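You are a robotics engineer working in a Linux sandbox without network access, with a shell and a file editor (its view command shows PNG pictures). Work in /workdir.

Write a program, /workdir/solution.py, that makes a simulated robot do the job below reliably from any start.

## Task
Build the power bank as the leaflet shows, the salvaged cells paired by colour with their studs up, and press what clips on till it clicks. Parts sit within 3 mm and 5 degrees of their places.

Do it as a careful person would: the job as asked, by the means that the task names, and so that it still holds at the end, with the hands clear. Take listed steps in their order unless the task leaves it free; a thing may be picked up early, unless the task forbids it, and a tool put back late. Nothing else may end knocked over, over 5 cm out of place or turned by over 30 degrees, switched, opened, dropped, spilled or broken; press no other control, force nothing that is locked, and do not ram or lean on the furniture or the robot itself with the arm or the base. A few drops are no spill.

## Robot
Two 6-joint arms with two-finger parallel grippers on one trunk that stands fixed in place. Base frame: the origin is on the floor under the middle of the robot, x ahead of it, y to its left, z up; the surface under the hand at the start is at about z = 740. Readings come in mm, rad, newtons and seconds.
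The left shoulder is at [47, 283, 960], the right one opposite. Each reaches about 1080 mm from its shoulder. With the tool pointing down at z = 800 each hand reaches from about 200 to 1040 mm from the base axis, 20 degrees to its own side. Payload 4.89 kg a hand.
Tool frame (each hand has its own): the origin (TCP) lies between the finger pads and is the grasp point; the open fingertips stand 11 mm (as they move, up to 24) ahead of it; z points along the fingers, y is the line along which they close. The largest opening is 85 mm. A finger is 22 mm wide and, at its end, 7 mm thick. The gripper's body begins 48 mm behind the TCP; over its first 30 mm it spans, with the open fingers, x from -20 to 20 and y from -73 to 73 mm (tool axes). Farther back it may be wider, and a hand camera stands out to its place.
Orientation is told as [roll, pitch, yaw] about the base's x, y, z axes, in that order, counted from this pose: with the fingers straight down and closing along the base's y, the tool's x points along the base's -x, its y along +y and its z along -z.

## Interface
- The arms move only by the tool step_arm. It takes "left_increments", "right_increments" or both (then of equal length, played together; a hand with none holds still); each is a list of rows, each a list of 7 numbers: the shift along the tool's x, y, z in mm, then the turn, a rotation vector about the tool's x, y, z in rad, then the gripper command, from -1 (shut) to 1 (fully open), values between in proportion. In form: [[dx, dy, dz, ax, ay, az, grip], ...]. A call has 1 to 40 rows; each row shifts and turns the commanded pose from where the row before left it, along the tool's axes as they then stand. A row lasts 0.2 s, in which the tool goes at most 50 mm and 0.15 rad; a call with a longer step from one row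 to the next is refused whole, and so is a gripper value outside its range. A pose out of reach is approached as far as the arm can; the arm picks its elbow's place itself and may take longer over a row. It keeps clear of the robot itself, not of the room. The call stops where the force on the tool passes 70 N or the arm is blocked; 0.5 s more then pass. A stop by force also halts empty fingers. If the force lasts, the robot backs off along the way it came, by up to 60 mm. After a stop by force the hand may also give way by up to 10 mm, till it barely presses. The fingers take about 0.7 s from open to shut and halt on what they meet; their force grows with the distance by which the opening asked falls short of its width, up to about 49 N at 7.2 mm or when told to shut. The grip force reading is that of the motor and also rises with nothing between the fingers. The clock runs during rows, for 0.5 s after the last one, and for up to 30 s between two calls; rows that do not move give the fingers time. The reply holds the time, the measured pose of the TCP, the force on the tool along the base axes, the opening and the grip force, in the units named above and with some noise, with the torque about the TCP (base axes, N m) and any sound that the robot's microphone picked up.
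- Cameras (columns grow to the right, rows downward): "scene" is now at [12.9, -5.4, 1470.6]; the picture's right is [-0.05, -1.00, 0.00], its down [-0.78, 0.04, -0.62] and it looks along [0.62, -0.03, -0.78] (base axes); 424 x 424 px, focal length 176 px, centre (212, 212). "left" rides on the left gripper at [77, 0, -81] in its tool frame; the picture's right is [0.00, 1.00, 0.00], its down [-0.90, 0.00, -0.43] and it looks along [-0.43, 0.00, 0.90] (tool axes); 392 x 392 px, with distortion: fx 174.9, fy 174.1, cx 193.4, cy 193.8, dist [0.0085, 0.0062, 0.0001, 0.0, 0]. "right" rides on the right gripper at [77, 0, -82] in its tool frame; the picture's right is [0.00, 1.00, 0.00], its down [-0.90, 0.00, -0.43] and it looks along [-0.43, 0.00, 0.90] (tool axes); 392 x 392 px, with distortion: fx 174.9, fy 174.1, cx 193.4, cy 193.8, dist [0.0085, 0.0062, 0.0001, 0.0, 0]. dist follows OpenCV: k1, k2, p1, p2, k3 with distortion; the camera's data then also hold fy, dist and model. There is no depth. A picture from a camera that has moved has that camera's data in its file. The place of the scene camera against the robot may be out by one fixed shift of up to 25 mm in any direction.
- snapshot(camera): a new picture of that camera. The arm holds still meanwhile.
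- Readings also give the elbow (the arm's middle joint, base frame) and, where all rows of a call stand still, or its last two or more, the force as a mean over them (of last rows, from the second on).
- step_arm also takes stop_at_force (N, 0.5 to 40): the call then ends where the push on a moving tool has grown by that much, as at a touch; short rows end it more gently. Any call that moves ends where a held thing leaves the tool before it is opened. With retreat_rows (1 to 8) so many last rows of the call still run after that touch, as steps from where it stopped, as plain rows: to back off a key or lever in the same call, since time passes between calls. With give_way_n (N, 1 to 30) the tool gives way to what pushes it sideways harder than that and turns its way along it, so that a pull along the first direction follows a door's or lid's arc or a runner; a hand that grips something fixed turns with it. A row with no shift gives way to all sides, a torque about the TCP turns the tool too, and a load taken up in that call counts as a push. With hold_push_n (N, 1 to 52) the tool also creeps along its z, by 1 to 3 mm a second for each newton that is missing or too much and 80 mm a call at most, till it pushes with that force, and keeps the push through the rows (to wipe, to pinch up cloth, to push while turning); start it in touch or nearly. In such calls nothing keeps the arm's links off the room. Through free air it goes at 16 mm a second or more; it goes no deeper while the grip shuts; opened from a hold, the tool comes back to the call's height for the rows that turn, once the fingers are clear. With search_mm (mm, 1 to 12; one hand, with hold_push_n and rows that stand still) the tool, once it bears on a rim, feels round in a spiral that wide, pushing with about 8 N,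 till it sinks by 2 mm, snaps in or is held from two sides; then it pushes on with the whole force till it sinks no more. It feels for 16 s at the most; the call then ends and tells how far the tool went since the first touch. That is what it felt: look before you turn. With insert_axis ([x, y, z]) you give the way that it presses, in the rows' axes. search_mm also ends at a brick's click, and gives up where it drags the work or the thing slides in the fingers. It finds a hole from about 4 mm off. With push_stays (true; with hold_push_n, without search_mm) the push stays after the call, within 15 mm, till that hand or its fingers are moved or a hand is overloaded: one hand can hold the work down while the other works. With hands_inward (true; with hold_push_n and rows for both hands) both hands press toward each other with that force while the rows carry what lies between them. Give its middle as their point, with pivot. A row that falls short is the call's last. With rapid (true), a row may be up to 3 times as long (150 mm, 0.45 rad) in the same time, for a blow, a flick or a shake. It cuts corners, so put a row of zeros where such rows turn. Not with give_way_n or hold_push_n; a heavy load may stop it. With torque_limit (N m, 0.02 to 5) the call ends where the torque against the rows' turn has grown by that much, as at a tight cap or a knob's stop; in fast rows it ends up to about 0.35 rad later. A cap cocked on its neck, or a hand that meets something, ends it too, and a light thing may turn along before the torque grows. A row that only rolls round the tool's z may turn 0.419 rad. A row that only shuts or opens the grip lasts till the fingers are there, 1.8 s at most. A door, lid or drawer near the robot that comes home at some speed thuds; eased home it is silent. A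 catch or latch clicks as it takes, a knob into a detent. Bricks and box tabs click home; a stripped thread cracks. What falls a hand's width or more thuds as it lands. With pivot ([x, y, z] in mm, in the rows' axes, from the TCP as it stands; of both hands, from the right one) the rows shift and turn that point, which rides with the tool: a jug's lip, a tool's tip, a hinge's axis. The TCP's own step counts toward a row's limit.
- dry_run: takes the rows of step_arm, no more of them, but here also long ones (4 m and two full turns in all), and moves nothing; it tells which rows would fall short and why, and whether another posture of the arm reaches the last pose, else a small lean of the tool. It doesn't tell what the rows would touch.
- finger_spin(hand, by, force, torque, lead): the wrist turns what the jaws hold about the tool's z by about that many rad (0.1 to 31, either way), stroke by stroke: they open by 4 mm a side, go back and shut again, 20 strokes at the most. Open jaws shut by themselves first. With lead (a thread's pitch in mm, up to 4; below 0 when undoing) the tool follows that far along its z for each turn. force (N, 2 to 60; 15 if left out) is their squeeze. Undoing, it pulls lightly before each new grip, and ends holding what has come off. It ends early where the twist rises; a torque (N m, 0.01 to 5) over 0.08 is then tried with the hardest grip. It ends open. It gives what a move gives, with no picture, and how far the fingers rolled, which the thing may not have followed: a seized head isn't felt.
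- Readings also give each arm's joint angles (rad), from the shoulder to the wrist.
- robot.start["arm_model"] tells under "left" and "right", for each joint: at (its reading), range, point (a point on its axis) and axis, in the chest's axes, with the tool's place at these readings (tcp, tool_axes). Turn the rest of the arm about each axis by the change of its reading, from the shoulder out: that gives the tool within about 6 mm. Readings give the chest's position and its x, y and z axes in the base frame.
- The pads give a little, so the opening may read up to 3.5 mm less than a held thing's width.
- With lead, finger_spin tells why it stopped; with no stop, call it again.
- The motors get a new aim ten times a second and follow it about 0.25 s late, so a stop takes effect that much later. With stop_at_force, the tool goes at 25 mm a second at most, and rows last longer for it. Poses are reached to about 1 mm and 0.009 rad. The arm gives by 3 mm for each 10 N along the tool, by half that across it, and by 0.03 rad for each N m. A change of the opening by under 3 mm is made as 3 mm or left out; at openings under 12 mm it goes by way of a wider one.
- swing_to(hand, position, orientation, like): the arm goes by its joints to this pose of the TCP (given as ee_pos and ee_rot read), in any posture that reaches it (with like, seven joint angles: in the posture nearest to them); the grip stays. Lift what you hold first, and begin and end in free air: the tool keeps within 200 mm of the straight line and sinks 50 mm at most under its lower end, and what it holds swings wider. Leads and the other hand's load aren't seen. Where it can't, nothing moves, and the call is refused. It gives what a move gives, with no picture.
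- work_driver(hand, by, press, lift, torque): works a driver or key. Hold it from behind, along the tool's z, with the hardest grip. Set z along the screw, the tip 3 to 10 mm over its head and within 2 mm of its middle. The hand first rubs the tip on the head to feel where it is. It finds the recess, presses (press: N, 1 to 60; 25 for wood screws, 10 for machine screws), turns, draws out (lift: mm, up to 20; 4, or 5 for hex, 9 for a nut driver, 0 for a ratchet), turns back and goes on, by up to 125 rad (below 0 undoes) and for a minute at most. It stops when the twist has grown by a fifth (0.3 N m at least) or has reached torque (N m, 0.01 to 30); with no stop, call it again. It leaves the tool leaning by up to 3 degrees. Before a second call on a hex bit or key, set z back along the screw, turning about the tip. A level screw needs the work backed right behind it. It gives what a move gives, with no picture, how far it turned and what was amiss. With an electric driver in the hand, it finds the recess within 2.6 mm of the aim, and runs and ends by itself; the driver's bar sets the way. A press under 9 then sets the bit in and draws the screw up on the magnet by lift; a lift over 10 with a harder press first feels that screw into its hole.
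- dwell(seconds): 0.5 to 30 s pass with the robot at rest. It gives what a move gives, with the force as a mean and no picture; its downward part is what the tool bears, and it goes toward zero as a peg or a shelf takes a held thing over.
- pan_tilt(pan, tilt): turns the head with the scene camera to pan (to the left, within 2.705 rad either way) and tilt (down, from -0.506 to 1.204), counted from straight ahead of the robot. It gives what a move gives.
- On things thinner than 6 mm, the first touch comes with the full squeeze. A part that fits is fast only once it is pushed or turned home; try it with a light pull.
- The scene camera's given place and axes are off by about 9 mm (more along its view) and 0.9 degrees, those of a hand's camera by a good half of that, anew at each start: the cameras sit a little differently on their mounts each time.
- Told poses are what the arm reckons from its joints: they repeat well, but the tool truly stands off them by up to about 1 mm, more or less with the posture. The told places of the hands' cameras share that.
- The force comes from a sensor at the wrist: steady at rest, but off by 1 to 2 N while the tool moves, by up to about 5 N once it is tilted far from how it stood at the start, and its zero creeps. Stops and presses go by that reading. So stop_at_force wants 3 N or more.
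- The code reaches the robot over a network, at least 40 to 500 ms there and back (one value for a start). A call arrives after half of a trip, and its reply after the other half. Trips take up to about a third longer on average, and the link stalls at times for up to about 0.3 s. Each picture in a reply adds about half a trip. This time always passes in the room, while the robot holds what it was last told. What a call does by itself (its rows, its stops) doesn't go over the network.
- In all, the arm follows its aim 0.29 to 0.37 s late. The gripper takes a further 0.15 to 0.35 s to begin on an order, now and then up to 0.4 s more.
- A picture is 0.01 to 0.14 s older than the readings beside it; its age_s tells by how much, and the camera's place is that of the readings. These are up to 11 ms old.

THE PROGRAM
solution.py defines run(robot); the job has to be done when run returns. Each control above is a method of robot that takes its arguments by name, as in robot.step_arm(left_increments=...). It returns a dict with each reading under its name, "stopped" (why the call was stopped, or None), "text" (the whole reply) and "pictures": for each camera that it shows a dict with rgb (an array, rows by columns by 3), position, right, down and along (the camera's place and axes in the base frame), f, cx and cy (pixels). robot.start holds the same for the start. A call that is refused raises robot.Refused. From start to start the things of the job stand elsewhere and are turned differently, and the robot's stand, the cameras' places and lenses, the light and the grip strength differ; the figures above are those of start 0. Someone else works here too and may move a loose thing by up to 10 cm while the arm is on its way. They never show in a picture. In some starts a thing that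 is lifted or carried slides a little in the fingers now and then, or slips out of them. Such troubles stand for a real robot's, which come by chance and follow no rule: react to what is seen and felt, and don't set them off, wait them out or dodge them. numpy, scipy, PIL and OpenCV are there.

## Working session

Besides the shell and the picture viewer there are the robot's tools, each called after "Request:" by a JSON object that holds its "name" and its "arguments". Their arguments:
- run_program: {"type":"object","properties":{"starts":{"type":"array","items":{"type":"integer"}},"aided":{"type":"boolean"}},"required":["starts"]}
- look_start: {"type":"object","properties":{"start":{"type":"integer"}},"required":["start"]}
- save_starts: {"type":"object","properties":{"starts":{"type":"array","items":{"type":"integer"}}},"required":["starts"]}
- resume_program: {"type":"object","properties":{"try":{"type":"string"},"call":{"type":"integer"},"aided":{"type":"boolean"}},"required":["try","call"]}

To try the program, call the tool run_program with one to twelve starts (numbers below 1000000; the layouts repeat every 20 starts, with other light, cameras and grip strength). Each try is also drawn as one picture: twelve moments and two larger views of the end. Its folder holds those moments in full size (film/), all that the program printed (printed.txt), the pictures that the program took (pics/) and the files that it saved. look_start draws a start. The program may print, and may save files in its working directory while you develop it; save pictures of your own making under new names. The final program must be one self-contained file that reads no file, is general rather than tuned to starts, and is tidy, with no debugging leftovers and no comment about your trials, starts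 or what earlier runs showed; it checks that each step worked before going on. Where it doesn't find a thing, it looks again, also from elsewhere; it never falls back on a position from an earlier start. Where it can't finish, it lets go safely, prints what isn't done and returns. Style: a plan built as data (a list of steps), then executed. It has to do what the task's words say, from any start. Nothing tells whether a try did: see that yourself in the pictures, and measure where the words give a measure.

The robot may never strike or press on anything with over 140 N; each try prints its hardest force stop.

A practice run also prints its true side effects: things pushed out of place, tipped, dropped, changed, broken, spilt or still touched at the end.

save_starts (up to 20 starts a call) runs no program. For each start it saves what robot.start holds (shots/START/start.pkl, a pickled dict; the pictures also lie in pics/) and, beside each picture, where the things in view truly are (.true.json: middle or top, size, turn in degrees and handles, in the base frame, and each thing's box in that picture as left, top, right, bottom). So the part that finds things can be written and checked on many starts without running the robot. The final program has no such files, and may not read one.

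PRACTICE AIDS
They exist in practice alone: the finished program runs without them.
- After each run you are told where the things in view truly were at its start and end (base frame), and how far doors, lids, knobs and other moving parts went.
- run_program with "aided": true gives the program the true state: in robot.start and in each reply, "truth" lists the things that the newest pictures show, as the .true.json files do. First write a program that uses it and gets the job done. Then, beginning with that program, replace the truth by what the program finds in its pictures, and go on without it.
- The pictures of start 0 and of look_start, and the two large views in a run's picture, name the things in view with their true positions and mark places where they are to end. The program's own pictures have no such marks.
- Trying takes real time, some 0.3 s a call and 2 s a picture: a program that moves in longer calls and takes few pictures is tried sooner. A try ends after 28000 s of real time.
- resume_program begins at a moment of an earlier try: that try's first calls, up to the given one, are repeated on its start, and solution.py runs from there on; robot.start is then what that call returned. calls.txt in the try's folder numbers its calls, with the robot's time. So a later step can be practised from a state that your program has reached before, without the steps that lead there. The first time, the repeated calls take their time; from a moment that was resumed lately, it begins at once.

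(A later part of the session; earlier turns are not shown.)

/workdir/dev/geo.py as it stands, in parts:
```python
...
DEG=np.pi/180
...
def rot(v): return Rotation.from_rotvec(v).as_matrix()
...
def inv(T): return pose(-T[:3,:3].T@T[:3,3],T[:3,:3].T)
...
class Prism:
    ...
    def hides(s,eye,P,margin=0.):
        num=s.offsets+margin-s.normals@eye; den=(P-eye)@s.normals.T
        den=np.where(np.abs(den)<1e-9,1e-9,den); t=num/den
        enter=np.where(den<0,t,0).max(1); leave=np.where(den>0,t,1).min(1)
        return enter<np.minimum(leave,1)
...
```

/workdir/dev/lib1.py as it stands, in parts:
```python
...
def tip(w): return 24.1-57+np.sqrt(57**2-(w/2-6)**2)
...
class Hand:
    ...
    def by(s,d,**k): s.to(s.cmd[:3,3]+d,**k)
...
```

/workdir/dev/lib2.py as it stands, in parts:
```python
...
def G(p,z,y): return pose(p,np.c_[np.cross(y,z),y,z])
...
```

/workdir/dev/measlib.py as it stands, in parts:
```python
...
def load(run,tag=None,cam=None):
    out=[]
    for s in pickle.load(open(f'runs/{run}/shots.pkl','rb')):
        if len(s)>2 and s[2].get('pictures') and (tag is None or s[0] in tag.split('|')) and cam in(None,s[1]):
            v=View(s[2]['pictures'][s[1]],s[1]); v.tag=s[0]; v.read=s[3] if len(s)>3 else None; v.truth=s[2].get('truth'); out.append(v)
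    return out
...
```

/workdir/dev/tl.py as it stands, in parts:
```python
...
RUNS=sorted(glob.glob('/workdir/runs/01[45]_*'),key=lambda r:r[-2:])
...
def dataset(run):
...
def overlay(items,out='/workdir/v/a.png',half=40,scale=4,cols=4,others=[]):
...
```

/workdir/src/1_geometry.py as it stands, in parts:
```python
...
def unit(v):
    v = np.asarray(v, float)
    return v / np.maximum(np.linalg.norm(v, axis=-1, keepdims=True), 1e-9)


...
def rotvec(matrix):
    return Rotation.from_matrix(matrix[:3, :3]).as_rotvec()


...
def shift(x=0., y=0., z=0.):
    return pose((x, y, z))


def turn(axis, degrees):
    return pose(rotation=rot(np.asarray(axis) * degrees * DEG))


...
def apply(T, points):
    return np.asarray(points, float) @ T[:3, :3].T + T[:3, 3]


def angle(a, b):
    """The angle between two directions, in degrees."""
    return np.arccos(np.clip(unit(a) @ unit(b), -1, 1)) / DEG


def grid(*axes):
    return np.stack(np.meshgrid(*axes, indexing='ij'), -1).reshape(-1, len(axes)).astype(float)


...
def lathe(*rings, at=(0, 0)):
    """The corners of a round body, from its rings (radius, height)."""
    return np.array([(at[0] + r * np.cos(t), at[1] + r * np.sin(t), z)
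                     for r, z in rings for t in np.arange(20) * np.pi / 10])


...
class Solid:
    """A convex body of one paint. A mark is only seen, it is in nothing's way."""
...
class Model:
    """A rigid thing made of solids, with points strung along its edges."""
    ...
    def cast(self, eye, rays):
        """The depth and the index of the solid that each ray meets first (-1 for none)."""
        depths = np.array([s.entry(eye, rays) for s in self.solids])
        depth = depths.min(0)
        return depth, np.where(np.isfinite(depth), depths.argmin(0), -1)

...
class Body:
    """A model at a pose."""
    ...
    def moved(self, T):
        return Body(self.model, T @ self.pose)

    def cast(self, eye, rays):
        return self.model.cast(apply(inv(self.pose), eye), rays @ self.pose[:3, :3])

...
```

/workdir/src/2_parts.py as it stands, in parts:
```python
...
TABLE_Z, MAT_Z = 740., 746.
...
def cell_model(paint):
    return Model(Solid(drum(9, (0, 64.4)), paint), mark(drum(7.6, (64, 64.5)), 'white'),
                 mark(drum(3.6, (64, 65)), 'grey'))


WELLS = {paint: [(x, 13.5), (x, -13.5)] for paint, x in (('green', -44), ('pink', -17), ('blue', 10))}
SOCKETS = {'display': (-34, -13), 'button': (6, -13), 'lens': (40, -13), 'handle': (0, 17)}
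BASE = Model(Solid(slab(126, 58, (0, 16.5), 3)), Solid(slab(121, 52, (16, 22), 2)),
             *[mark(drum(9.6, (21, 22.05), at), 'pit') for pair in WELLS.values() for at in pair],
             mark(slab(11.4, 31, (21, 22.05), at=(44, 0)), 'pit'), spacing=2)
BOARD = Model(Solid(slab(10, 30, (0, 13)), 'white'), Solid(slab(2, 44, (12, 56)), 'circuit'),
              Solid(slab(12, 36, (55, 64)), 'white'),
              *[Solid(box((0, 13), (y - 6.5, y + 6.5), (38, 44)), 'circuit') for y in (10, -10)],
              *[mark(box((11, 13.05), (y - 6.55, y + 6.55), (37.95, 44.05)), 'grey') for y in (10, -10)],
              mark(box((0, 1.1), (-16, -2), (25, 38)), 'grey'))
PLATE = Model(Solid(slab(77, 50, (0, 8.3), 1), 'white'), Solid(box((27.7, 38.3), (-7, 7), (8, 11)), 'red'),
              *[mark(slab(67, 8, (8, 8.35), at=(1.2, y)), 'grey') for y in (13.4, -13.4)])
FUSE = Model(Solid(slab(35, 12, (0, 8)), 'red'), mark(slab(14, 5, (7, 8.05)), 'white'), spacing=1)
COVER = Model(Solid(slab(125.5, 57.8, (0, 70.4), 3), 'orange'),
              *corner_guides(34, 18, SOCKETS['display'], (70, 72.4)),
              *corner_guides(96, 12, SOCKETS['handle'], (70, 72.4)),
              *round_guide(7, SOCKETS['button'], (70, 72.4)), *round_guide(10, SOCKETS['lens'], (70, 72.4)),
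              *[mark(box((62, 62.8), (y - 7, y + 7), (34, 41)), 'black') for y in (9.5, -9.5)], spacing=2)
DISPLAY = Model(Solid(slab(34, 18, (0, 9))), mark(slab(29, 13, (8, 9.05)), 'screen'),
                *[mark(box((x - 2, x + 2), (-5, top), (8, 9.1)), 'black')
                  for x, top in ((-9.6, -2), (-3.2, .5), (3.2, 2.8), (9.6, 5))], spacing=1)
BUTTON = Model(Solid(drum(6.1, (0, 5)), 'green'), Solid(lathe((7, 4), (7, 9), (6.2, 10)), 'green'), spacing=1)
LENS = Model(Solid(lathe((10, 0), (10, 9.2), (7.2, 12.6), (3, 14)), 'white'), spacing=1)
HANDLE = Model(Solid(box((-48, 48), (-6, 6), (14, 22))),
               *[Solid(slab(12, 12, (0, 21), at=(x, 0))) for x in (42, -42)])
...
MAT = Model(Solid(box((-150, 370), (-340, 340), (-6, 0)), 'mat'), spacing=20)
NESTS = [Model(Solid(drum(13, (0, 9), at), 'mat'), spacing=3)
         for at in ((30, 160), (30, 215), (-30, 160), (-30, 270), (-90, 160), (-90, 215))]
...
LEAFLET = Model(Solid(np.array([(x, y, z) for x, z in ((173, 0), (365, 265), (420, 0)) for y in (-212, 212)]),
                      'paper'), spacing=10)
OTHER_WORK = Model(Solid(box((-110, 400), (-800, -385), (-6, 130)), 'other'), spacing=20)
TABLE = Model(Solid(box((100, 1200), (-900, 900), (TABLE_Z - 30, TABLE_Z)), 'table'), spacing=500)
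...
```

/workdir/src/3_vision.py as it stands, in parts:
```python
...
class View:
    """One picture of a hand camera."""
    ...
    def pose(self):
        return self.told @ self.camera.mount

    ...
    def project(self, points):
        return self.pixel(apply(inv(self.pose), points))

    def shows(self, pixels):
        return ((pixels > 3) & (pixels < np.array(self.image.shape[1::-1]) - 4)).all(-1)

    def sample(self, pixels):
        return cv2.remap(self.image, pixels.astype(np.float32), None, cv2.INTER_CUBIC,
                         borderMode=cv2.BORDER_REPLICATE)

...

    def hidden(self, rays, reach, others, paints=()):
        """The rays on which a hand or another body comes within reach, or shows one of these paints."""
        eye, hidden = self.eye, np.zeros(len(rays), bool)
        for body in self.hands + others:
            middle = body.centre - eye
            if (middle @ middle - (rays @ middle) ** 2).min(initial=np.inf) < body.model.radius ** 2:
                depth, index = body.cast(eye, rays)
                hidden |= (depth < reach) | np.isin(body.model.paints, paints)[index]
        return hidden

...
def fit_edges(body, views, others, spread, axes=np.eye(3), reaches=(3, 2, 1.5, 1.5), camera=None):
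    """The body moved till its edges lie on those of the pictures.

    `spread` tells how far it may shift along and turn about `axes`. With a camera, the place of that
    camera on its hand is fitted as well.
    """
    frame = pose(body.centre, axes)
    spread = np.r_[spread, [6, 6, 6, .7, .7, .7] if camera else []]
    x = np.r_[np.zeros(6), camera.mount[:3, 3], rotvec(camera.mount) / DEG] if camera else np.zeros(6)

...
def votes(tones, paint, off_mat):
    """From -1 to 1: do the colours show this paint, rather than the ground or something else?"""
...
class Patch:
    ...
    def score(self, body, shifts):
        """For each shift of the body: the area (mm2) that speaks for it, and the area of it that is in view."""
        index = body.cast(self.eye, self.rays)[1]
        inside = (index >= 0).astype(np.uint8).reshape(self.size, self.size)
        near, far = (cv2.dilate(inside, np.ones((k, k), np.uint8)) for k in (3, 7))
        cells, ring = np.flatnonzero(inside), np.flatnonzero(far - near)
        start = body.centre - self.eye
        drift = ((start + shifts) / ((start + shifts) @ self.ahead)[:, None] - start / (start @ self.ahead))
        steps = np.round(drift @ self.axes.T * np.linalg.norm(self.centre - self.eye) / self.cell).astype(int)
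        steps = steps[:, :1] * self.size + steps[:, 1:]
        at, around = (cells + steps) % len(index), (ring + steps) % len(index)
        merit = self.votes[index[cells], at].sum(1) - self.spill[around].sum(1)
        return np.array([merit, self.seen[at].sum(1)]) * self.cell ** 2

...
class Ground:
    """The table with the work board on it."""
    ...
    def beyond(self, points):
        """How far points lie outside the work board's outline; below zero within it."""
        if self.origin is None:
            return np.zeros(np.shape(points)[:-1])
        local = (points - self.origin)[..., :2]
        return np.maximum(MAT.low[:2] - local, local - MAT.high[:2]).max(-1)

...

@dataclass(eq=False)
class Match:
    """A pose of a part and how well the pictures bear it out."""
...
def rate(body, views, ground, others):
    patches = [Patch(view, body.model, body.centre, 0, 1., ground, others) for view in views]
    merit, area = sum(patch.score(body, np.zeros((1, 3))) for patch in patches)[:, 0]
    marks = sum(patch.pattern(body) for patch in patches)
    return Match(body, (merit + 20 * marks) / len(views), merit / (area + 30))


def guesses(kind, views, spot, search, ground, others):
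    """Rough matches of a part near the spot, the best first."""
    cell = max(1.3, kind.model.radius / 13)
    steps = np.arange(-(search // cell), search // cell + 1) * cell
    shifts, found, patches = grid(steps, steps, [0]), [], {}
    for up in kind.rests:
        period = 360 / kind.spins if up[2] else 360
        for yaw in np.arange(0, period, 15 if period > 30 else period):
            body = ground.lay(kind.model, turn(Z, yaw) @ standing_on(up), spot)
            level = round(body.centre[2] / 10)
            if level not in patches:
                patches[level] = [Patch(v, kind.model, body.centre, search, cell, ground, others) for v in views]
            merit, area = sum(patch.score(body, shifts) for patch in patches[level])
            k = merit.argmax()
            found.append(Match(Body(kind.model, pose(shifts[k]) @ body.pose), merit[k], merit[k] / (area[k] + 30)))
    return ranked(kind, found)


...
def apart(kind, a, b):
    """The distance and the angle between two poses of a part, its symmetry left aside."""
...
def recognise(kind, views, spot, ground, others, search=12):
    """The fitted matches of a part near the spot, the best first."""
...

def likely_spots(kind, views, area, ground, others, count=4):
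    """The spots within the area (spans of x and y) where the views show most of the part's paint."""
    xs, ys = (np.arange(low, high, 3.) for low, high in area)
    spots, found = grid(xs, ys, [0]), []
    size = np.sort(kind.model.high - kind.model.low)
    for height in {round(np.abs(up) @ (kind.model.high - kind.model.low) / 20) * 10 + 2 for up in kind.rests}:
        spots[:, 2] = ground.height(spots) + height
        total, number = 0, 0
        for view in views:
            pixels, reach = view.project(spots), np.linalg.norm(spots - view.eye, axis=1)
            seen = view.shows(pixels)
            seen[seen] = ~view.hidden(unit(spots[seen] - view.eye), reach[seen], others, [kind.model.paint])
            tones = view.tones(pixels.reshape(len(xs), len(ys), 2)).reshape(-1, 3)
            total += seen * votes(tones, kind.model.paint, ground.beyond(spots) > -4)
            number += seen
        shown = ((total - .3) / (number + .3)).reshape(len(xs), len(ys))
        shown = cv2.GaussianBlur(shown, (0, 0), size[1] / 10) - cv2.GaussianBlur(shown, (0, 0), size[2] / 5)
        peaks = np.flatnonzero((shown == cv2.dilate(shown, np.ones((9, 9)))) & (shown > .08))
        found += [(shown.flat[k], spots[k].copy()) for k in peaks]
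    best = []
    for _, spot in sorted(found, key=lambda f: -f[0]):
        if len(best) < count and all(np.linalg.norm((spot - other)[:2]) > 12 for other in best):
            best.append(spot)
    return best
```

```bash
cd /workdir
python3 - <<'E'
p=open('src/2_parts.py').read()
a=p.index("@dataclass(eq=False)\nclass Kind")
p=p[:a]+'''def tip(width):
    """How far the fingertips stand ahead of the TCP at this opening."""
    return np.sqrt(57 ** 2 - (width / 2 - 6) ** 2) - 32.9


@dataclass(eq=False)
class Grasp:
    """The tool's pose in the axes of a part, and the width that the fingers meet."""
    pose: np.ndarray
    width: float

    @property
    def from_above(self):
        return self.pose[2, 2] < -.99


def grasps(width, tips, approach, closing, spins=1):
    """The holds with the fingertips at this point: either way round, and at each like turn of the part."""
    T = pose(tips, np.c_[np.cross(closing, approach), closing, approach]) @ shift(z=-tip(width))
    found = {}
    for k, roll in product(range(spins), (0, 180)):
        spun = turn(Z, 360 * k / spins) @ T @ turn(Z, roll)
        found.setdefault(tuple(spun.round(3).flat), Grasp(spun, width))
    return list(found.values())


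@dataclass(eq=False)
class Kind:
    """What is known about a sort of part."""
    name: str
    model: Model
    rests: list         # the part's axes that may point up while it lies about
    spins: int          # how many turns about its z leave it the same
    grasps: list
    bias: float = 0.    # how much the first of its rests is favoured where the pictures leave a doubt


ROUND = 12
BASE_KIND = Kind('base', BASE, [Z], 1, [])
KINDS = {kind.name: kind for kind in [
    Kind('cover', COVER, [Y, -Y, Z, -Z], 1, grasps(58, (0, 0, 46), -Z, Y)
         + grasps(71, (50, -7, 35.2), -Y, Z, 2) + grasps(71, (-50, -7, 35.2), -Y, Z, 2)),
    Kind('plate', PLATE, [Z, -Z], 1, grasps(50, (0, 0, 2.5), -Z, Y)),
    *[Kind(paint + ' cell', cell_model(paint), [Z, X, -Z], ROUND, grasps(18, (0, 0, 54), -Z, Y, ROUND)
           + grasps(18, (-6, 0, 24), -X, Y, ROUND)) for paint in WELLS],
    Kind('board', BOARD, [X, -X, Z], 1, grasps(12, (0, 0, 50), -Z, X) + grasps(44, (-3, 0, 26), -X, Y, 2)),
    Kind('handle', HANDLE, [Y, Z, -Z], 2, grasps(12, (0, 0, 11), -Z, Y)
         + grasps(22, (42, -3.5, 11), -Y, Z, 2) + grasps(22, (-42, -3.5, 11), -Y, Z, 2)),
    Kind('display', DISPLAY, [Z, -Z, Y, -Y], 1, grasps(18, (0, 0, 3), -Z, Y)),
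    Kind('fuse', FUSE, [Z, -Z, Y], 2, grasps(12, (0, 0, 3), -Z, Y)),
    Kind('button', BUTTON, [Z, X], ROUND, grasps(14, (0, 0, 3.5), -Z, Y, ROUND), .3),
    Kind('lens', LENS, [Z, X], ROUND, grasps(20, (0, 0, 3.5), -Z, Y, ROUND), .6),
]}


# -------------------------------------------------------------------------------------------- plan

@dataclass(eq=False)
class Step:
    """One part to be fitted."""
    name: str
    home: tuple         # its place in the axes of the base
    entry: float        # how far above that it may first meet the work
    clicks: bool = True
    slides: float = 0.  # how far it goes down its well after the fingers have let go

    @property
    def kind(self):
        return KINDS[self.name]


COVER_TOP = 86.4
PLAN = [
    *[Step(paint + ' cell', (*well, 3), 19, clicks=False, slides=12) for paint in WELLS for well in WELLS[paint]],
    Step('board', (44, 0, 10), 12),
    Step('plate', (-17, 0, 63), 6, clicks=False),
    Step('fuse', (29.3, 0, 74), 3),
    Step('cover', (0, 0, 16), 66),
    *[Step(name, (*SOCKETS[name], COVER_TOP), 3) for name in ('display', 'button', 'lens', 'handle')],
]
'''
open('src/2_parts.py','w').write(p)
E
cat > src/4_arm.py <<'E'


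# -------------------------------------------------------------------------------------------- arms

DOWN = turn(Y, 180)     # the tool's axes with the fingers straight down
WIDEST = 85.
CAMERA = pose((77, 0, -81.5), np.array([[0, -.902, -.431], [1, 0, 0], [0, -.431, .902]]))


class Trouble(Exception):
    """A step did not go as it should."""


@lru_cache(None)
def gripper(width):
    """The hand with its camera, in the tool's axes."""
    h, t = width / 2, tip(width)
    links = [(11, [(h, t), (h + 7, t), (h + 8, t - 38), (h, t - 38)]),
             (11, [(h + 6, t - 8), (h + 12.5, t - 17), (h + 14, t - 40), (h + 6, t - 40)]),
             (14, [(h + 2, t - 36), (h + 14, t - 36), (h + 31, t - 46), (h + 31, t - 57), (h + 2, t - 48)]),
             (20, [(h + 1, t - 39), (h + 12, t - 39), (h + 13, t - 50), (19, -80), (7, -80), (7, -72)]),
             (10, [(h + 20, t - 50), (h + 31, t - 50), (70, -75), (66, -96), (30, -96)])]
    fingers = [Solid(np.array([(x, side * y, z) for x in (-half, half) for y, z in outline]), 'hand')
               for half, outline in links for side in (1, -1)]
    palm = Solid(np.r_[lathe((43, -200), (43, -95)), box((-28, 28), (-30, 30), (-64,))], 'hand')
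    return Model(*fingers, palm, Solid(box((40, 105), (-24, 24), (-122, -84)), 'hand'), spacing=4)


def tool(position, yaw=0., pitch=0.):
    return pose(position) @ turn(Z, yaw) @ turn(Y, pitch) @ DOWN


def aim(target, distance, yaw, pitch, right=0., down=0.):
    """The tool's pose at which its camera has the target so many degrees off the picture's middle."""
    point = apply(CAMERA, distance * unit([np.tan(right * DEG), np.tan(down * DEG), 1]))
    return tool(target, yaw, pitch) @ pose(-point)


def raised(T, height):
    return shift(z=max(0., height - T[2, 3])) @ T


class Hand:
    """An arm with its gripper and camera."""

    def __init__(self, robot, side):
        self.robot, self.side, self.sign = robot, side, 1 if side == 'left' else -1
        self.mount, self.white = np.eye(4), np.ones(3)
        self.opening, self.held = WIDEST, None
        self.read(robot.start)
        arm = robot.start['arm_model'][side]
        points, across = np.array(arm['point']), np.array(arm['axis'][1])
        self.shoulder = points[0] + robot.start['chest position']
        self.offset = (points[6] - points[0]) @ across
        self.wrist = np.linalg.norm(points[6] - points[5]), np.linalg.norm(arm['tcp'] - points[6]) + 100
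        self.length = sum(np.linalg.norm(np.cross(points[b] - points[a], across)) for a, b in ((1, 3), (3, 4)))

    def read(self, reply):
        rotation = Rotation.from_euler('xyz', reply[self.side + '_ee_rot']).as_matrix()
        self.pose = pose(reply[self.side + '_ee_pos'], rotation) @ DOWN
        self.width = reply[self.side + '_gripper_width']

    def bodies(self, T=None, opening=None):
        """The hand and what it holds, as they are or as they would be."""
        T = self.pose if T is None else T
        width = self.width if opening is None or self.held else opening
        return [Body(gripper(round(width)), T)] + ([self.held.body.moved(T)] if self.held else [])

    def posture(self, T):
        """The arm's heading, the roll of its wrist (degrees), and whether it gets there with ease."""
        wrist = T[:3, 3] - self.wrist[1] * T[:3, 2] - self.shoulder
        heading = np.arctan2(wrist[1], wrist[0]) - np.arcsin(self.offset / max(np.hypot(*wrist[:2]), 200))
        across = np.array([-np.sin(heading), np.cos(heading), 0])
        link = unit(np.cross(T[:3, 2], across))
        span = np.linalg.norm(np.cross(wrist - self.wrist[0] * link, across)) / self.length
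        roll = np.arctan2(-link @ T[:3, 1], -link @ T[:3, 0]) / DEG
        return heading / DEG, roll, .3 < span < .975 and abs(T[:3, 2] @ across) < .92 and abs(roll) < 165

    def reaches(self, *poses):
        return all(self.posture(T)[2] for T in poses)

    def way(self, start, end, step):
        """Poses along the straight line, no more than `step` mm apart. The wrist never winds past its stop."""
        def parts(T):
            swing = unit(np.cross(-Z, T[:3, 2])) * angle(-Z, T[:3, 2]) * DEG
            flat, heading = rot(-swing) @ (T @ DOWN)[:3, :3], self.posture(T)[0] * DEG
            twist = (np.arctan2(flat[1, 0], flat[0, 0]) - heading + np.pi) % (2 * np.pi) + heading - np.pi
            return np.r_[T[:3, 3], swing[:2], twist]

        a, b = parts(start), parts(end)
        count = int(max(np.linalg.norm((b - a)[:3]), 340 * np.linalg.norm((b - a)[3:])) / step) + 1
        return [pose(c[:3], rot([*c[3:5], 0]) @ rot(c[5] * Z)) @ DOWN for c in np.linspace(a, b, count + 1)[1:]]

    def play(self, poses, **options):
        """Runs through the poses and gives the last reply."""
        steps = [inv(a) @ b for a, b in zip([self.pose] + poses, poses)]
        rows = [[*map(float, D[:3, 3]), *map(float, rotvec(D)), 2 * self.opening / WIDEST - 1] for D in steps]
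        for first in range(0, len(rows), 40):
            reply = self.robot.step_arm(**{self.side + '_increments': rows[first:first + 40]}, **options)
            self.read(reply)
            if reply['stopped']:
                break
        return reply

    def move(self, *stops, step=45):
        """Goes through free air."""
        poses = [T for a, b in zip((self.pose, *stops), stops) for T in self.way(a, b, step)]
        reply = self.play(poses + poses[-1:])
        if reply['stopped'] or np.linalg.norm((self.pose - stops[-1])[:3, 3]) > 30:
            raise Trouble(f'the {self.side} arm was held up: {reply["stopped"]}')

    def settle(self, T):
        """Goes to the pose as exactly as the arm can."""
        for _ in range(4):
            error = inv(self.pose) @ T
            if np.linalg.norm(error[:3, 3]) < .6 and np.linalg.norm(rotvec(error)) < .6 * DEG:
                return
            self.move(T, step=25)

    def feel(self, T, force, step=4.):
        """Goes toward the pose till the push has grown by that force. Gives the reply."""
        return self.play(self.way(self.pose, T, step), stop_at_force=force)

    def grip(self, opening):
        self.opening = opening
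        self.play([self.pose] * 3)
E
cat > src/5_bench.py <<'E'


# ------------------------------------------------------------------------------------------- bench

SURVEYS = [[((760, 230, 1000), 0), ((530, 230, 1000), 0)],
           [((700, 380, 990), 35), ((500, 380, 990), 35), ((680, 60, 990), -35), ((480, 60, 990), -35)]]
WORK_AREA = ((330, 900), (-520, 580))
PARK = (480, 400, 1000)
CALIBRATION = [(190, -85, 0, 0, 5), (230, -40, 0, -28, -10), (240, 0, 10, 0, -32), (230, 40, 0, 28, -10),
               (190, 85, 0, 0, 5), (220, 0, -25, 0, 0)]
SURE = .35      # the share of a part that has to show its colour


@dataclass(eq=False)
class Part:
    """A loose part. While it is held, its body is given in the tool's axes."""
    kind: Kind
    body: Body
    grasp: Grasp = None


@lru_cache(None)
def assembly(steps):
    """The base with the parts of these steps on it, leaving out what the cover hides."""
    names = [step.name for step in steps]
    shown = steps[names.index('cover'):] if 'cover' in names else steps
    return Model(*BASE.solids, *[Solid(s.corners + step.home, s.paint, s.mark)
                                 for step in shown for s in step.kind.model.solids], spacing=2)


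class Bench:
    """Where everything is, and the ways to look at it and to get past it."""

    def __init__(self, robot):
        self.hands = [Hand(robot, side) for side in ('left', 'right')]
        self.robot, self.ground, self.fixed = robot, Ground(), []
        self.base, self.seen_by = None, None
        self.loose, self.done = [], []

    def other(self, hand):
        return self.hands[hand is self.hands[0]]

    def nearest(self, point):
        """Both hands, the one on whose side the point lies first."""
        return self.hands if point[1] >= 0 else self.hands[::-1]

    @property
    def work(self):
        return Body(assembly(tuple(self.done)), self.base)

    def things(self, *but):
        """All that stands on the ground."""
        work = [] if self.base is None or 'work' in but else [self.work]
        return self.fixed + work + [part.body for part in self.loose if part not in but]

    def floor(self):
        return [Body(TABLE, np.eye(4))] + ([Body(MAT, pose(self.ground.origin))] if self.fixed else [])

    def room(self, bodies, obstacles, within):
        return min((body.gap(other, within) for body in bodies for other in obstacles), default=within)

    def is_free(self, hand, T, margin):
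        obstacles = self.things() + self.floor() + self.other(hand).bodies()
        return hand.reaches(T) and self.room(hand.bodies(T, WIDEST), obstacles, margin) >= margin

    def travel(self, hand, goal, opening=WIDEST):
        """Takes the hand to the pose: straight where the way is clear, else over the top."""
        obstacles = self.things() + self.floor() + self.other(hand).bodies()
        start, widest = hand.pose, max(opening, hand.width)

        def is_clear(stops):
            for T in (T for a, b in zip([start] + stops, stops) for T in hand.way(a, b, 14)):
                margin = min(15, *(.2 * np.linalg.norm((T - end)[:3, 3]) - 1 for end in (start, goal)))
                if margin > 0 and (not hand.reaches(T) or self.room(hand.bodies(T, widest), obstacles, margin) < margin):
                    return False
            return True

        ways = [[goal]] + [[raised(start, height), raised(goal, height), goal] for height in (890, 940, 990)]
        ways += [[raised(start, 960), tool((480, hand.sign * 150, 990)), raised(goal, 960), goal]]
        stops = next(filter(is_clear, ways), None)
        if not stops:
            raise Trouble(f'the {hand.side} hand finds no clear way')
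        if not hand.held:
            hand.opening = opening
        hand.move(*stops)

    def park(self, hand):
        spot = np.array(PARK) * (1, hand.sign, 1)
        if np.linalg.norm(hand.pose[:3, 3] - spot) > 30:
            self.travel(hand, tool(spot))

    def snapshot(self, hand):
        view = View(self.robot.snapshot(camera=hand.side)['pictures'][hand.side], hand)
        view.hands = [h.bodies()[0] for h in self.hands]
        return view

    def look(self, hand, T):
        self.travel(hand, T)
        return self.snapshot(hand)

    def viewpoints(self, hand, target, things, used=(), distance=185):
        """Two poses, far apart and unlike those used, from which the hand's camera sees the target."""
        found = {}
        for yaw in (-60, 60, -30, 30, -95, 95, 0, -130, 130, -15, 15):
            if len(found) == 2 or any(abs(yaw - y) < 70 for y in found) or any(abs(yaw - y) < 30 for y in used):
                continue
            for more, pitch in product((0, 30, 60), (-12, 5)):
                T = aim(target, distance + more, yaw, pitch, 0, -4)
                eye = (T @ CAMERA)[:3, 3]
                in_view = all(body.cast(eye, unit([target - eye]))[0] > distance + more for body in things)
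                if in_view and self.is_free(hand, T, 12):
                    found[yaw] = T
                    break
        return found

    def views_of(self, hand, target, things, used=(), distance=185):
        """Pictures of the target from two sides, by their yaw."""
        self.park(self.other(hand))
        poses = self.viewpoints(hand, target, things, used, distance)
        order = sorted(poses, key=lambda yaw: -poses[yaw][:3, 0] @ hand.pose[:3, 0])
        return {yaw: self.look(hand, poses[yaw]) for yaw in order}

    def overview(self, round_):
        """Pictures of the whole bench from above; from other places in each round."""
        views = []
        for hand in self.hands:
            self.park(self.other(hand))
            views += [self.look(hand, tool(np.array(spot) * (1, hand.sign, 1), yaw * hand.sign))
                      for spot, yaw in SURVEYS[round_ % len(SURVEYS)]]
        return views

    def balance(self, views):
        """Takes the work board, the yellowest of the wide surfaces, as each camera's white."""
        points = grid(*[np.arange(low, high, 8) for low, high in ((450, 800), (-400, 400))], [MAT_Z])
        for hand in self.hands:
            colours = np.vstack([view.colours(points, self.things()) for view in views if view.camera is hand])
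            rank = np.argsort(colours[:, 2] / (colours[:, 1] + 1))
            hand.white = np.median(colours[rank[len(rank) // 10:len(rank) // 2]], axis=0)

    def candidates(self, kind, views, others):
        """Rough matches of a kind of part on the whole bench, the best first."""
        spots = likely_spots(kind, views, WORK_AREA, self.ground, others)
        found = [guesses(kind, [v for v in views if v.shows(v.project(spot))], spot, 8 + kind.model.radius / 5,
                         self.ground, others)[0] for spot in spots]
        return sorted(found, key=lambda match: -match.share)

    def find_base(self):
        """Finds the base and, with it as a gauge, how each camera sits on its hand. Gives the first pictures."""
        views = []
        for round_ in range(len(SURVEYS)):
            views += self.overview(round_)
            self.balance(views)
            for match in self.candidates(BASE_KIND, views, [])[:2]:
                if match.share > SURE and self.calibrate(match.body):
                    return views
        raise Trouble('the base is not to be found')

    def calibrate(self, rough):
        for hand in self.hands[::-1]:
            self.park(self.other(hand))
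            views = [self.look(hand, aim(rough.centre, *stance)) for stance in CALIBRATION]
            outline = fit_edges(Body(BASE.bare, rough.pose), views, [], (20, 20, .4, .01, .01, 10),
                                reaches=(14, 12, 10, 8, 6, 4, 3, 2), camera=hand)
            ways = [Body(BASE, outline.pose @ turn(Z, yaw)) for yaw in (0, 180)]
            match = max((rate(body, views, self.ground, []) for body in ways), key=lambda m: m.merit)
            if match.share < SURE:
                hand.mount = np.eye(4)
                return False
            rough = fit_edges(match.body, views, [], (20, 20, .1, .01, .01, 10), camera=hand)
            around = apply(rough.pose, grid(np.arange(-200, 200, 10), np.arange(-130, 130, 10), [0]))
            hand.white = np.median(np.vstack([view.colours(around, [rough]) for view in views]), axis=0)
        self.base, self.seen_by = rough.pose, hand
        self.ground = Ground(np.r_[rough.pose[:2, 3], MAT_Z])
        self.fixed = [Body(model, pose(self.ground.origin)) for model in (*NESTS, LEAFLET, OTHER_WORK)]
        return True

    def take_stock(self, views):
        """Finds, roughly, the parts that are still to be fitted."""
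        self.loose = []
        for kind in KINDS.values():
            for _ in (step for step in PLAN if step.kind is kind and step not in self.done):
                for match in self.candidates(kind, views, self.things()):
                    if match.share > SURE / 2 and self.room([match.body], self.things()[len(NESTS):], 0) > -4:
                        self.loose.append(Part(kind, match.body))
                        break

    def examine(self, part):
        """Looks at a part and its neighbours from close by. Gives the pictures."""
        spot, others = part.body.centre, self.things(part)
        hand = max(self.nearest(spot), key=lambda h: len(self.viewpoints(h, spot, others)))
        views = {}
        for _ in range(2):
            views |= self.views_of(hand, spot, others, views)
            if not views:
                raise Trouble(f'the {part.kind.name} cannot be seen from close by')
            best, *rest = recognise(part.kind, list(views.values()), spot, self.ground, others)
            rivals = [m.merit for m in rest if apart(part.kind, m.body, best.body)[1] > 135]
            if len(views) > 1 and best.share > SURE and (part.kind.bias or max(rivals, default=0) < .96 * best.merit):
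                break
        if best.share < SURE:
            raise Trouble(f'the {part.kind.name} is not where it seemed to be')
        part.body, views = best.body, list(views.values())
        for neighbour in self.loose:
            if neighbour is not part and part.body.gap(neighbour.body, 50) < 50:
                match = recognise(neighbour.kind, views, neighbour.body.centre, self.ground, self.things(neighbour))[0]
                if match.share > SURE:
                    neighbour.body = match.body
        return views

    def locate_work(self, hand, also=()):
        """Measures the base's pose with this hand. Gives the pictures."""
        others = self.things('work')
        views = list(self.views_of(hand, self.work.centre, others, distance=200).values())
        work = fit_edges(self.work, views, others + list(also), (5, 5, .4, .02, .02, 3), reaches=(5, 4, 3, 2, 1.5, 1.5))
        if not views or rate(work, views, self.ground, others + list(also)).share < SURE:
            raise Trouble('the base is not where it was')
        self.base, self.seen_by = work.pose, hand
        return views
E
python3 - <<'E'
v=open('/workdir/src/3_vision.py').read()
v=v.replace('''    def hidden(self, rays''','''    def colours(self, points, others):
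        """The colours of those points that are in plain view."""
        pixels = self.project(points)
        return self.sample(pixels[None])[0][self.shows(pixels) & ~self.hidden(unit(points - self.eye), np.inf, others)]

    def hidden(self, rays''')
open('/workdir/src/3_vision.py','w').write(v)
E
cat > dev/t9.py <<'E'
exec(open('/workdir/dev/tl.py').read())
class R: pass
for run in RUNS:
    V,cams,truth=dataset(run); bodies=[b for b in map(true_body,truth) if b]
    r=R(); r.start=pickle.load(open(run+'/shots.pkl','rb'))[0][2]; B=Bench(r); vs=[v for v in V if v.tag=='survey']
    for v in vs: v.camera=B.hands[v.side=='right']
    t0=time.time(); B.balance(vs); C=B.candidates(BASE_KIND,vs,[]); base=[b for b in bodies if b.kind is BASE_KIND][0]
    print(run[-2:],[h.white/cams[h.side].white for h in B.hands],[(round(m.share,2),*np.round(apart(BASE_KIND,m.body,base))) for m in C],'%.1fs'%(time.time()-t0))
    for h in B.hands: h.mount,h.white=cams[h.side].mount,cams[h.side].white
    B.base=pose(cams['left'].origin)@turn(Z,-90); B.ground=Ground(cams['left'].origin); B.fixed=[Body(m,pose(B.ground.origin)) for m in (*NESTS,LEAFLET,OTHER_WORK)]
    t0=time.time(); B.take_stock(vs); out=[]
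    for p in B.loose:
        d,a=min(apart(p.kind,p.body,b) for b in bodies if b.kind is p.kind); out.append('%s %.0f/%.0f'%(p.kind.name[:3],d,a))
    print('   ',len(B.loose),' '.join(out),'%.1fs'%(time.time()-t0))
h=B.hands[1]; print(h.shoulder,h.offset,h.wrist,h.length,h.posture(h.pose),B.hands[0].posture(B.hands[0].pose),r.start['left_joint angles'],r.start['right_joint angles'])
E
python3 dev/t9.py 2>&1 | sed 's/np.float64//g;s/array//g'
```

```text
21 [([1.02, 1.04, 1.04], dtype=float32), ([1.07, 1.1 , 1.1 ], dtype=float32)] [((0.82), (10.0), (0.0)), ((-0.46), (278.0), (15.0)), ((-0.51), (262.0), (45.0)), ((-0.56), (556.0), (90.0))] 0.4s
    13 cov 0/178 pla 0/8 gre 1/0 gre 2/0 pin 1/0 pin 1/0 blu 1/0 blu 1/0 boa 1/1 dis 211/180 fus 4/180 but 1/0 len 3/0 9.7s
22 [([0.98, 0.98, 0.98], dtype=float32), ([1.09, 1.09, 1.09], dtype=float32)] [((0.72), (1.0), (180.0)), ((-0.42), (363.0), (105.0)), ((-0.47), (457.0), (45.0)), ((-0.53), (125.0), (0.0))] 0.3s
    13 cov 8/180 pla 2/0 gre 1/0 gre 1/0 pin 1/0 pin 3/0 blu 1/0 blu 1/0 boa 0/180 dis 232/128 fus 1/90 but 2/0 len 1/0 10.1s
23 [([1.05, 1.05, 1.04], dtype=float32), ([1.04, 1.04, 1.03], dtype=float32)] [((0.81), (4.0), (180.0)), ((-0.5), (232.0), (90.0)), ((-0.51), (230.0), (90.0)), ((-0.78), (546.0), (0.0))] 0.4s
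    13 cov 3/1 pla 248/180 gre 2/0 gre 1/0 pin 2/0 pin 2/0 blu 2/0 blu 5/0 boa 3/4 dis 1/2 fus 2/2 but 3/0 len 3/0 11.9s
27 [([1.01, 1.03, 1.03], dtype=float32), ([1.13, 1.15, 1.17], dtype=float32)] [((0.77), (4.0), (0.0)), ((0.56), (591.0), (90.0)), ((-0.51), (265.0), (0.0)), ((-0.69), (275.0), (60.0))] 0.5s
    12 cov 10/1 pla 3/8 gre 1/0 pin 2/0 pin 2/0 blu 3/0 blu 1/0 boa 4/174 dis 431/147 fus 2/90 but 2/0 len 2/0 11.1s
30 [([0.98, 0.98, 0.98], dtype=float32), ([1.19, 1.19, 1.2 ], dtype=float32)] [((0.82), (9.0), (0.0)), ((0.56), (600.0), (90.0)), ((-0.38), (338.0), (165.0)), ((-0.45), (234.0), (15.0))] 0.5s
    13 cov 2/0 pla 3/2 gre 1/0 gre 2/0 pin 1/1 pin 1/0 blu 2/0 boa 1/3 han 388/98 dis 411/167 fus 3/180 but 1/0 len 4/90 12.0s
33 [([1.01, 1.05, 1.1 ], dtype=float32), ([1.04, 1.1 , 1.1 ], dtype=float32)] [((0.76), (6.0), (0.0)), ((-0.49), (565.0), (90.0)), ((-0.49), (254.0), (105.0)), ((-0.51), (231.0), (15.0))] 0.4s
    12 cov 2/2 pla 3/180 gre 2/0 gre 3/0 pin 1/0 pin 2/0 blu 2/0 blu 2/0 dis 365/178 fus 1/6 but 1/0 len 2/0 11.0s
36 [([1.01, 1.01, 1.  ], dtype=float32), ([1.08, 1.08, 1.08], dtype=float32)] [((0.73), (7.0), (180.0)), ((-0.48), (157.0), (0.0)), ((-0.48), (164.0), (165.0)), ((-0.55), (225.0), (30.0))] 0.5s
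    12 cov 3/180 pla 1/6 gre 1/0 gre 1/0 pin 1/0 pin 0/0 blu 2/0 blu 3/0 boa 0/6 dis 113/92 fus 1/5 but 2/0 10.8s
38 [([1.  , 1.  , 0.99], dtype=float32), ([1.05, 1.05, 1.05], dtype=float32)] [((0.82), (1.0), (0.0)), ((-0.51), (231.0), (15.0)), ((-0.53), (255.0), (30.0)), ((-0.58), (227.0), (60.0))] 0.4s
    13 cov 5/180 pla 1/5 gre 2/0 gre 1/0 pin 2/0 pin 3/0 blu 2/0 blu 2/0 boa 2/0 han 2/4 fus 6/180 but 1/0 len 1/0 11.3s
[  60.  -419.9  960.1] 134.02140999999997 ((141.3485408484997), (242.00003521126322)) 817.0417921196643 ((17.785208613401913), (-17.785208613401913), np.True_) ((-8.306720714650096), (8.306720714650096), np.True_) [0.145, -0.012, 0.0, 1.758, 1.745, 1.571, 0.145] [0.311, 0.194, 0.0, 1.693, 1.888, 1.571, 0.311]
```

```bash
cd /workdir && python3 - <<'E'
v=open('src/4_arm.py').read()
v=v.replace("""        self.wrist = np.linalg.norm(points[6] - points[5]), np.linalg.norm(arm['tcp'] - points[6]) + 100
""","""        reach, along = arm['tcp'] - points[5], np.array(arm['axis'][6])
        self.wrist = np.linalg.norm(np.cross(reach, along)), abs(reach @ along)
""")
open('src/4_arm.py','w').write(v)
E
cat > dev/t10.py <<'E'
exec(open('/workdir/dev/tl.py').read())
class R: pass
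items=[]
for spec in sys.argv[1].split(','):
    st,key=spec.split(':'); run=[r for r in RUNS if r.endswith(st)][0]
    V,cams,truth=dataset(run); bodies=[b for b in map(true_body,truth) if b]; vs=[v for v in V if v.tag=='survey']; G=Ground(cams['left'].origin)
    fixed=[Body(m,pose(G.origin)) for m in (*NESTS,LEAFLET,OTHER_WORK)]
    for b in bodies:
        if key not in b.kind.name: continue
        oth=fixed+[o for o in bodies if list(KINDS.values()).index(b.kind)>(list(KINDS.values()).index(o.kind) if o.kind is not BASE_KIND else -1)]
        spots=likely_spots(b.kind,vs,WORK_AREA,G,oth)
        g=lambda s:guesses(b.kind,[v for v in vs if v.shows(v.project(s))],s,8+b.kind.model.radius/5,G,oth)[0]
        print(spec,b.centre,'at truth %.2f'%g(b.centre).share,[(*(s-b.centre)[:2].round().tolist(),round(float(g(s).share),2)) for s in spots])
        items+=[(v,b,st) for v in vs if v.shows(v.project(b.centre))]
overlay(items,half=26,scale=3,cols=8)
E
python3 dev/t10.py 21:handle,22:handle,30:handle,21:display,22:display,27:display,23:plate,27:green,36:lens,33:board,30:blue
```

```text
21:handle [ 642. -264.  752.] at truth 0.67 [(9.0, -37.0, -0.06), (-234.0, -232.0, -0.14), (-6.0, 38.0, 0.05), (-132.0, 479.0, -0.53)]
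22:handle [ 694. -171.  752.] at truth 0.47 [(2.0, 38.0, -0.06), (-1.0, -37.0, -0.06), (179.0, 290.0, -0.79), (104.0, 287.0, -0.92)]
30:handle [ 864. -169.  752.] at truth 0.55 [(-33.0, 24.0, -0.04), (30.0, -30.0, -0.05), (-288.0, -264.0, 0.51), (-360.0, -282.0, -0.33)]
21:display [ 555.  -109.   750.5] at truth 0.51 [(-147.0, -387.0, 0.17), (-45.0, 324.0, -0.63), (18.0, 264.0, 0.42), (-75.0, -318.0, 0.16)]
22:display [ 470.  -156.   750.5] at truth 0.20 [(97.0, 323.0, -0.65), (325.0, 272.0, 0.4), (403.0, 272.0, 0.0), (37.0, 284.0, -0.47)]
27:display [571.  -12.  750.5] at truth 0.71 [(-112.0, -448.0, 0.14), (-43.0, -421.0, 0.51), (-112.0, -394.0, 0.14), (-7.0, -7.0, 0.67)]
23:plate [693. 297. 751.] at truth 0.43 [(0.0, -7.0, 0.43), (-222.0, -301.0, 0.45), (18.0, -424.0, -0.18), (-225.0, -91.0, 0.61)]
27:green [593.  332.  778.2] at truth 0.50 [(1.0, 0.0, 0.52), (163.0, -21.0, -0.57), (244.0, -339.0, -0.66), (67.0, -120.0, 0.02)]
27:green [653.  211.  778.2] at truth -0.03 [(-59.0, 121.0, 0.52), (103.0, 100.0, -0.57), (184.0, -218.0, -0.66), (7.0, 1.0, 0.02)]
36:lens [ 444. -197.  751.] at truth 0.57 [(249.0, 52.0, -0.14), (261.0, -29.0, 0.11), (330.0, 343.0, 0.58), (330.0, -53.0, 0.6)]
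33:board [435. -89. 752.] at truth 0.45 [(342.0, 259.0, 0.55), (162.0, 55.0, 0.05), (345.0, 100.0, 0.58), (204.0, 391.0, 0.74)]
30:blue [729.  315.  778.2] at truth 0.54 [(42.0, -478.0, -0.04), (0.0, 2.0, 0.52), (-147.0, -757.0, 0.63), (-147.0, -796.0, 0.84)]
30:blue [705.  224.  778.2] at truth 0.56 [(66.0, -387.0, -0.04), (24.0, 93.0, 0.52), (-123.0, -666.0, 0.63), (-123.0, -705.0, 0.84)]
```

View /workdir/v/a.png

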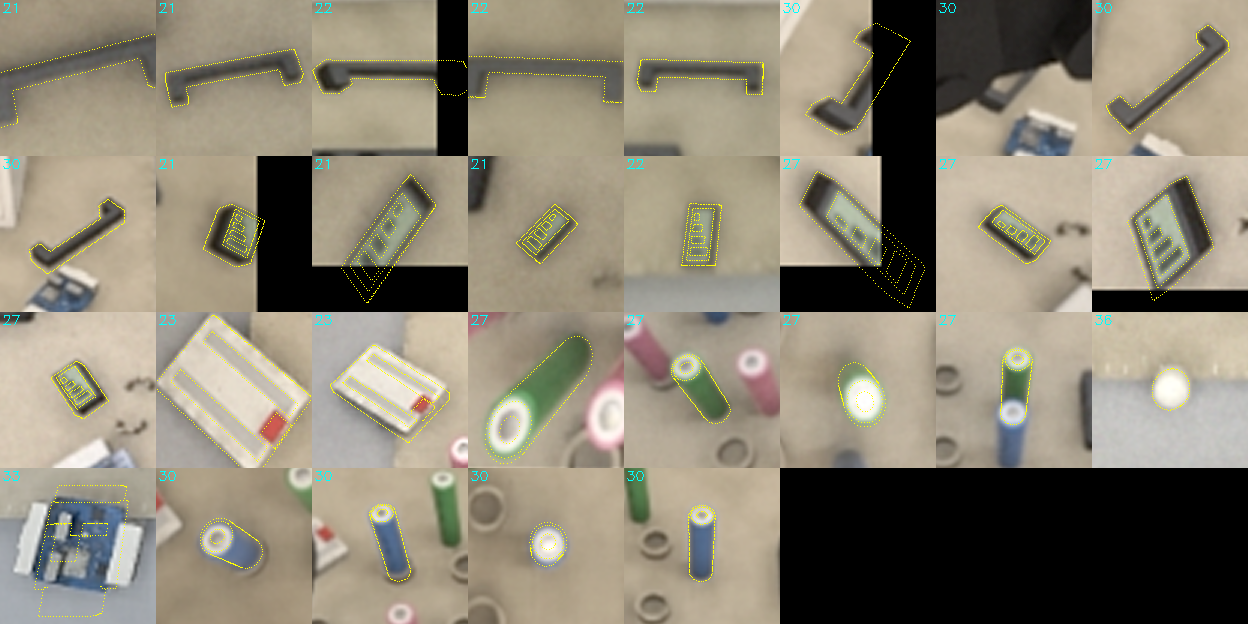

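```bash
cd /workdir && python3 - <<'E'
v=open('src/3_vision.py').read()
v=v.replace('''        """For each shift of the body: the area (mm2) that speaks for it, and the area of it that is in view."""''','''        """For each shift of the body, in mm2: the area that speaks for it, that is in view, and that it has."""''')
v=v.replace("return np.array([merit, self.seen[at].sum(1)]) * self.cell ** 2","return np.array([merit, self.seen[at].sum(1), np.full(len(at), len(cells))]) * self.cell ** 2")
v=v.replace("merit, area = sum(patch.score(body, np.zeros((1, 3))) for patch in patches)[:, 0]","merit, area, _ = sum(patch.score(body, np.zeros((1, 3))) for patch in patches)[:, 0]")
v=v.replace('''            merit, area = sum(patch.score(body, shifts) for patch in patches[level])
            k = merit.argmax()
            found.append(Match(Body(kind.model, pose(shifts[k]) @ body.pose), merit[k], merit[k] / (area[k] + 30)))
''','''            merit, area, whole = sum(patch.score(body, shifts) for patch in patches[level])
            k = merit.argmax()
            share = merit[k] / (max(area[k], whole[k] / len(views)) + 30)
            found.append(Match(body.moved(pose(shifts[k])), merit[k], share))
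''')
a=v.index("def likely_spots(")
v=v[:a]+'''def likely_spots(kind, views, area, ground, others, count=5):
    """The spots within the area (spans of x and y) where the views show most of the part's paint."""
    model, found, best = kind.model, [], []
    paints = {model.paint} | ({'screen'} & set(model.paints))
    xs, ys = (np.arange(low, high, 3.) for low, high in area)
    spots, size = grid(xs, ys, [0]), model.high - model.low
    for height in {round(np.abs(up) @ size / 20) * 10 + 2 for up in kind.rests}:
        spots[:, 2] = ground.height(spots) + height
        total, number = 0, 0
        for view in views:
            pixels, reach = view.project(spots), np.linalg.norm(spots - view.eye, axis=1)
            seen = view.shows(pixels)
            seen[seen] = ~view.hidden(unit(spots[seen] - view.eye), reach[seen], others, list(paints))
            tones = view.tones(pixels.reshape(len(xs), len(ys), 2)).reshape(-1, 3)
            total += seen * np.max([votes(tones, paint, ground.beyond(spots) > -4) for paint in paints], 0).clip(0)
            number += seen
        shown = (total / (number + .3)).reshape(len(xs), len(ys))
        shown = cv2.GaussianBlur(shown, (0, 0), model.radius / 6) - cv2.GaussianBlur(shown, (0, 0), model.radius / 2)
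        peaks = np.flatnonzero((shown == cv2.dilate(shown, np.ones((7, 7)))) & (shown > .015))
        found += [(shown.flat[k], spots[k].copy()) for k in peaks]
    for _, spot in sorted(found, key=lambda f: -f[0]):
        if len(best) < count and all(np.linalg.norm((spot - other)[:2]) > 15 for other in best):
            best.append(spot)
    return best
'''
open('src/3_vision.py','w').write(v)
b=open('src/5_bench.py').read()
b=b.replace("WORK_AREA = ((330, 900), (-520, 580))\n","BASE_AREA = np.array([(450, 850), (-300, 300)])\nPARTS_AREAS = np.array([[(-260, 190), (-370, 440)], [(-340, 280), (-450, 520)]])    # about the base\n")
a=b.index("    def candidates("); c=b.index("    def find_base(")
b=b[:a]+'''    def candidates(self, kind, views, area):
        """Rough matches of a kind of part within the area, the best first."""
        others, found = self.things(), []
        for spot in likely_spots(kind, views, area, self.ground, others):
            near = sorted((v for v in views if len(v.colours(spot[None], []))), key=lambda v: angle(v.eye - spot, Z))
            if near:
                found.append(guesses(kind, near[:3], spot, 5 + .7 * kind.model.radius, self.ground, others)[0])
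        return sorted(found, key=lambda match: -match.share)

'''+b[c:]
b=b.replace("self.candidates(BASE_KIND, views, [])","self.candidates(BASE_KIND, views, BASE_AREA)")
a=b.index("    def take_stock("); c=b.index("    def examine(")
b=b[:a]+'''    def missing(self, kind):
        """How many parts of this kind are neither fitted nor known to lie about."""
        return sum(step.kind is kind for step in PLAN[len(self.done):]) - sum(p.kind is kind for p in self.loose)

    def take_stock(self, views, round_):
        """Finds, roughly, the parts that are still to be fitted: the plain cases first."""
        area = PARTS_AREAS[min(round_, 1)] + self.ground.origin[:2, None]
        self.loose = []
        for least, kind in product((.4, .1), KINDS.values()):
            for match in self.candidates(kind, views, area) if self.missing(kind) else []:
                if self.missing(kind) and match.share > least \\
                        and self.room([match.body], self.things()[len(NESTS):], 0) > -5:
                    self.loose.append(Part(kind, match.body))

'''+b[c:]
open('src/5_bench.py','w').write(b)
t=open('dev/t9.py').read().replace("BASE_KIND,vs,[]","BASE_KIND,vs,BASE_AREA").replace("take_stock(vs)","take_stock(vs,0)")
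t=t.replace("[h.white/cams[h.side].white for h in B.hands],","").replace("for m in C]","for m in C[:3]]")
open('dev/t9.py','w').write(t)
E
python3 dev/t9.py 2>&1 | sed 's/np.float64//g;s/array//g'
```

```text
21 [((0.76), (8.0), (0.0)), ((-0.48), (283.0), (15.0)), ((-0.58), (214.0), (45.0))] 0.5s
    14 cov 1/178 pla 2/7 gre 1/0 pin 1/0 pin 2/0 blu 1/0 blu 2/0 boa 1/1 han 1/3 dis 1/7 fus 4/180 but 1/0 len 502/90 gre 1/0 12.8s
22 [((0.72), (2.0), (180.0)), ((-0.37), (304.0), (15.0)), ((-0.52), (307.0), (75.0))] 0.6s
    14 cov 1/180 pla 1/0 gre 3/0 gre 1/0 pin 2/0 pin 2/0 blu 1/0 blu 1/0 boa 1/180 han 3/2 but 1/0 len 1/0 dis 2/1 fus 2/90 18.0s
23 [((0.87), (5.0), (0.0)), ((-0.5), (240.0), (75.0)), ((-0.61), (218.0), (120.0))] 0.5s
    14 cov 5/179 pla 247/180 gre 2/0 pin 2/0 pin 1/0 blu 1/0 blu 5/0 boa 3/4 han 3/5 dis 1/2 fus 3/2 but 2/0 len 2/0 gre 1/0 15.4s
27 [((0.67), (4.0), (0.0)), ((-0.53), (290.0), (0.0))] 0.4s
    13 cov 2/179 pla 5/8 gre 2/0 pin 2/0 pin 2/0 blu 1/0 boa 4/174 han 2/6 dis 2/3 but 2/0 len 2/0 blu 2/0 fus 2/90 14.9s
30 [((0.74), (12.0), (0.0)), ((-0.44), (311.0), (75.0))] 0.4s
    14 cov 5/0 pla 2/2 gre 1/0 gre 3/0 pin 1/1 pin 1/0 blu 1/0 blu 2/0 boa 2/180 han 2/0 dis 1/3 but 1/0 len 3/90 fus 3/180 14.0s
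33 [((0.77), (7.0), (0.0)), ((-0.45), (235.0), (30.0)), ((-0.47), (250.0), (105.0))] 0.5s
    13 cov 2/2 pla 4/180 gre 2/0 pin 2/0 pin 3/0 blu 1/0 blu 2/0 han 2/4 dis 1/3 but 2/0 len 1/0 gre 1/0 fus 2/6 15.3s
36 [((0.82), (3.0), (0.0)), ((-0.37), (310.0), (75.0)), ((-0.48), (178.0), (165.0))] 0.8s
    14 cov 4/175 pla 0/6 gre 1/0 gre 2/0 pin 1/0 pin 0/0 blu 2/0 blu 3/0 boa 0/180 han 4/6 dis 0/4 but 2/0 len 4/0 fus 1/5 15.0s
38 [((0.83), (3.0), (0.0)), ((-0.52), (216.0), (30.0)), ((-0.59), (274.0), (105.0))] 0.5s
    14 cov 1/180 pla 0/5 gre 2/0 gre 1/0 pin 3/0 pin 2/0 blu 0/0 blu 3/0 boa 0/0 han 1/4 dis 1/1 but 0/0 fus 2/180 len 0/0 13.1s
[  60.  -419.9  960.1] 134.02140999999997 ((99.9622581660924), (241.95376999999996)) 817.0417921196643 ((17.785208613401913), (-17.785208613401913), np.True_) ((-8.306720714650096), (8.306720714650096), np.True_) [0.145, -0.012, 0.0, 1.758, 1.745, 1.571, 0.145] [0.311, 0.194, 0.0, 1.693, 1.888, 1.571, 0.311]
```

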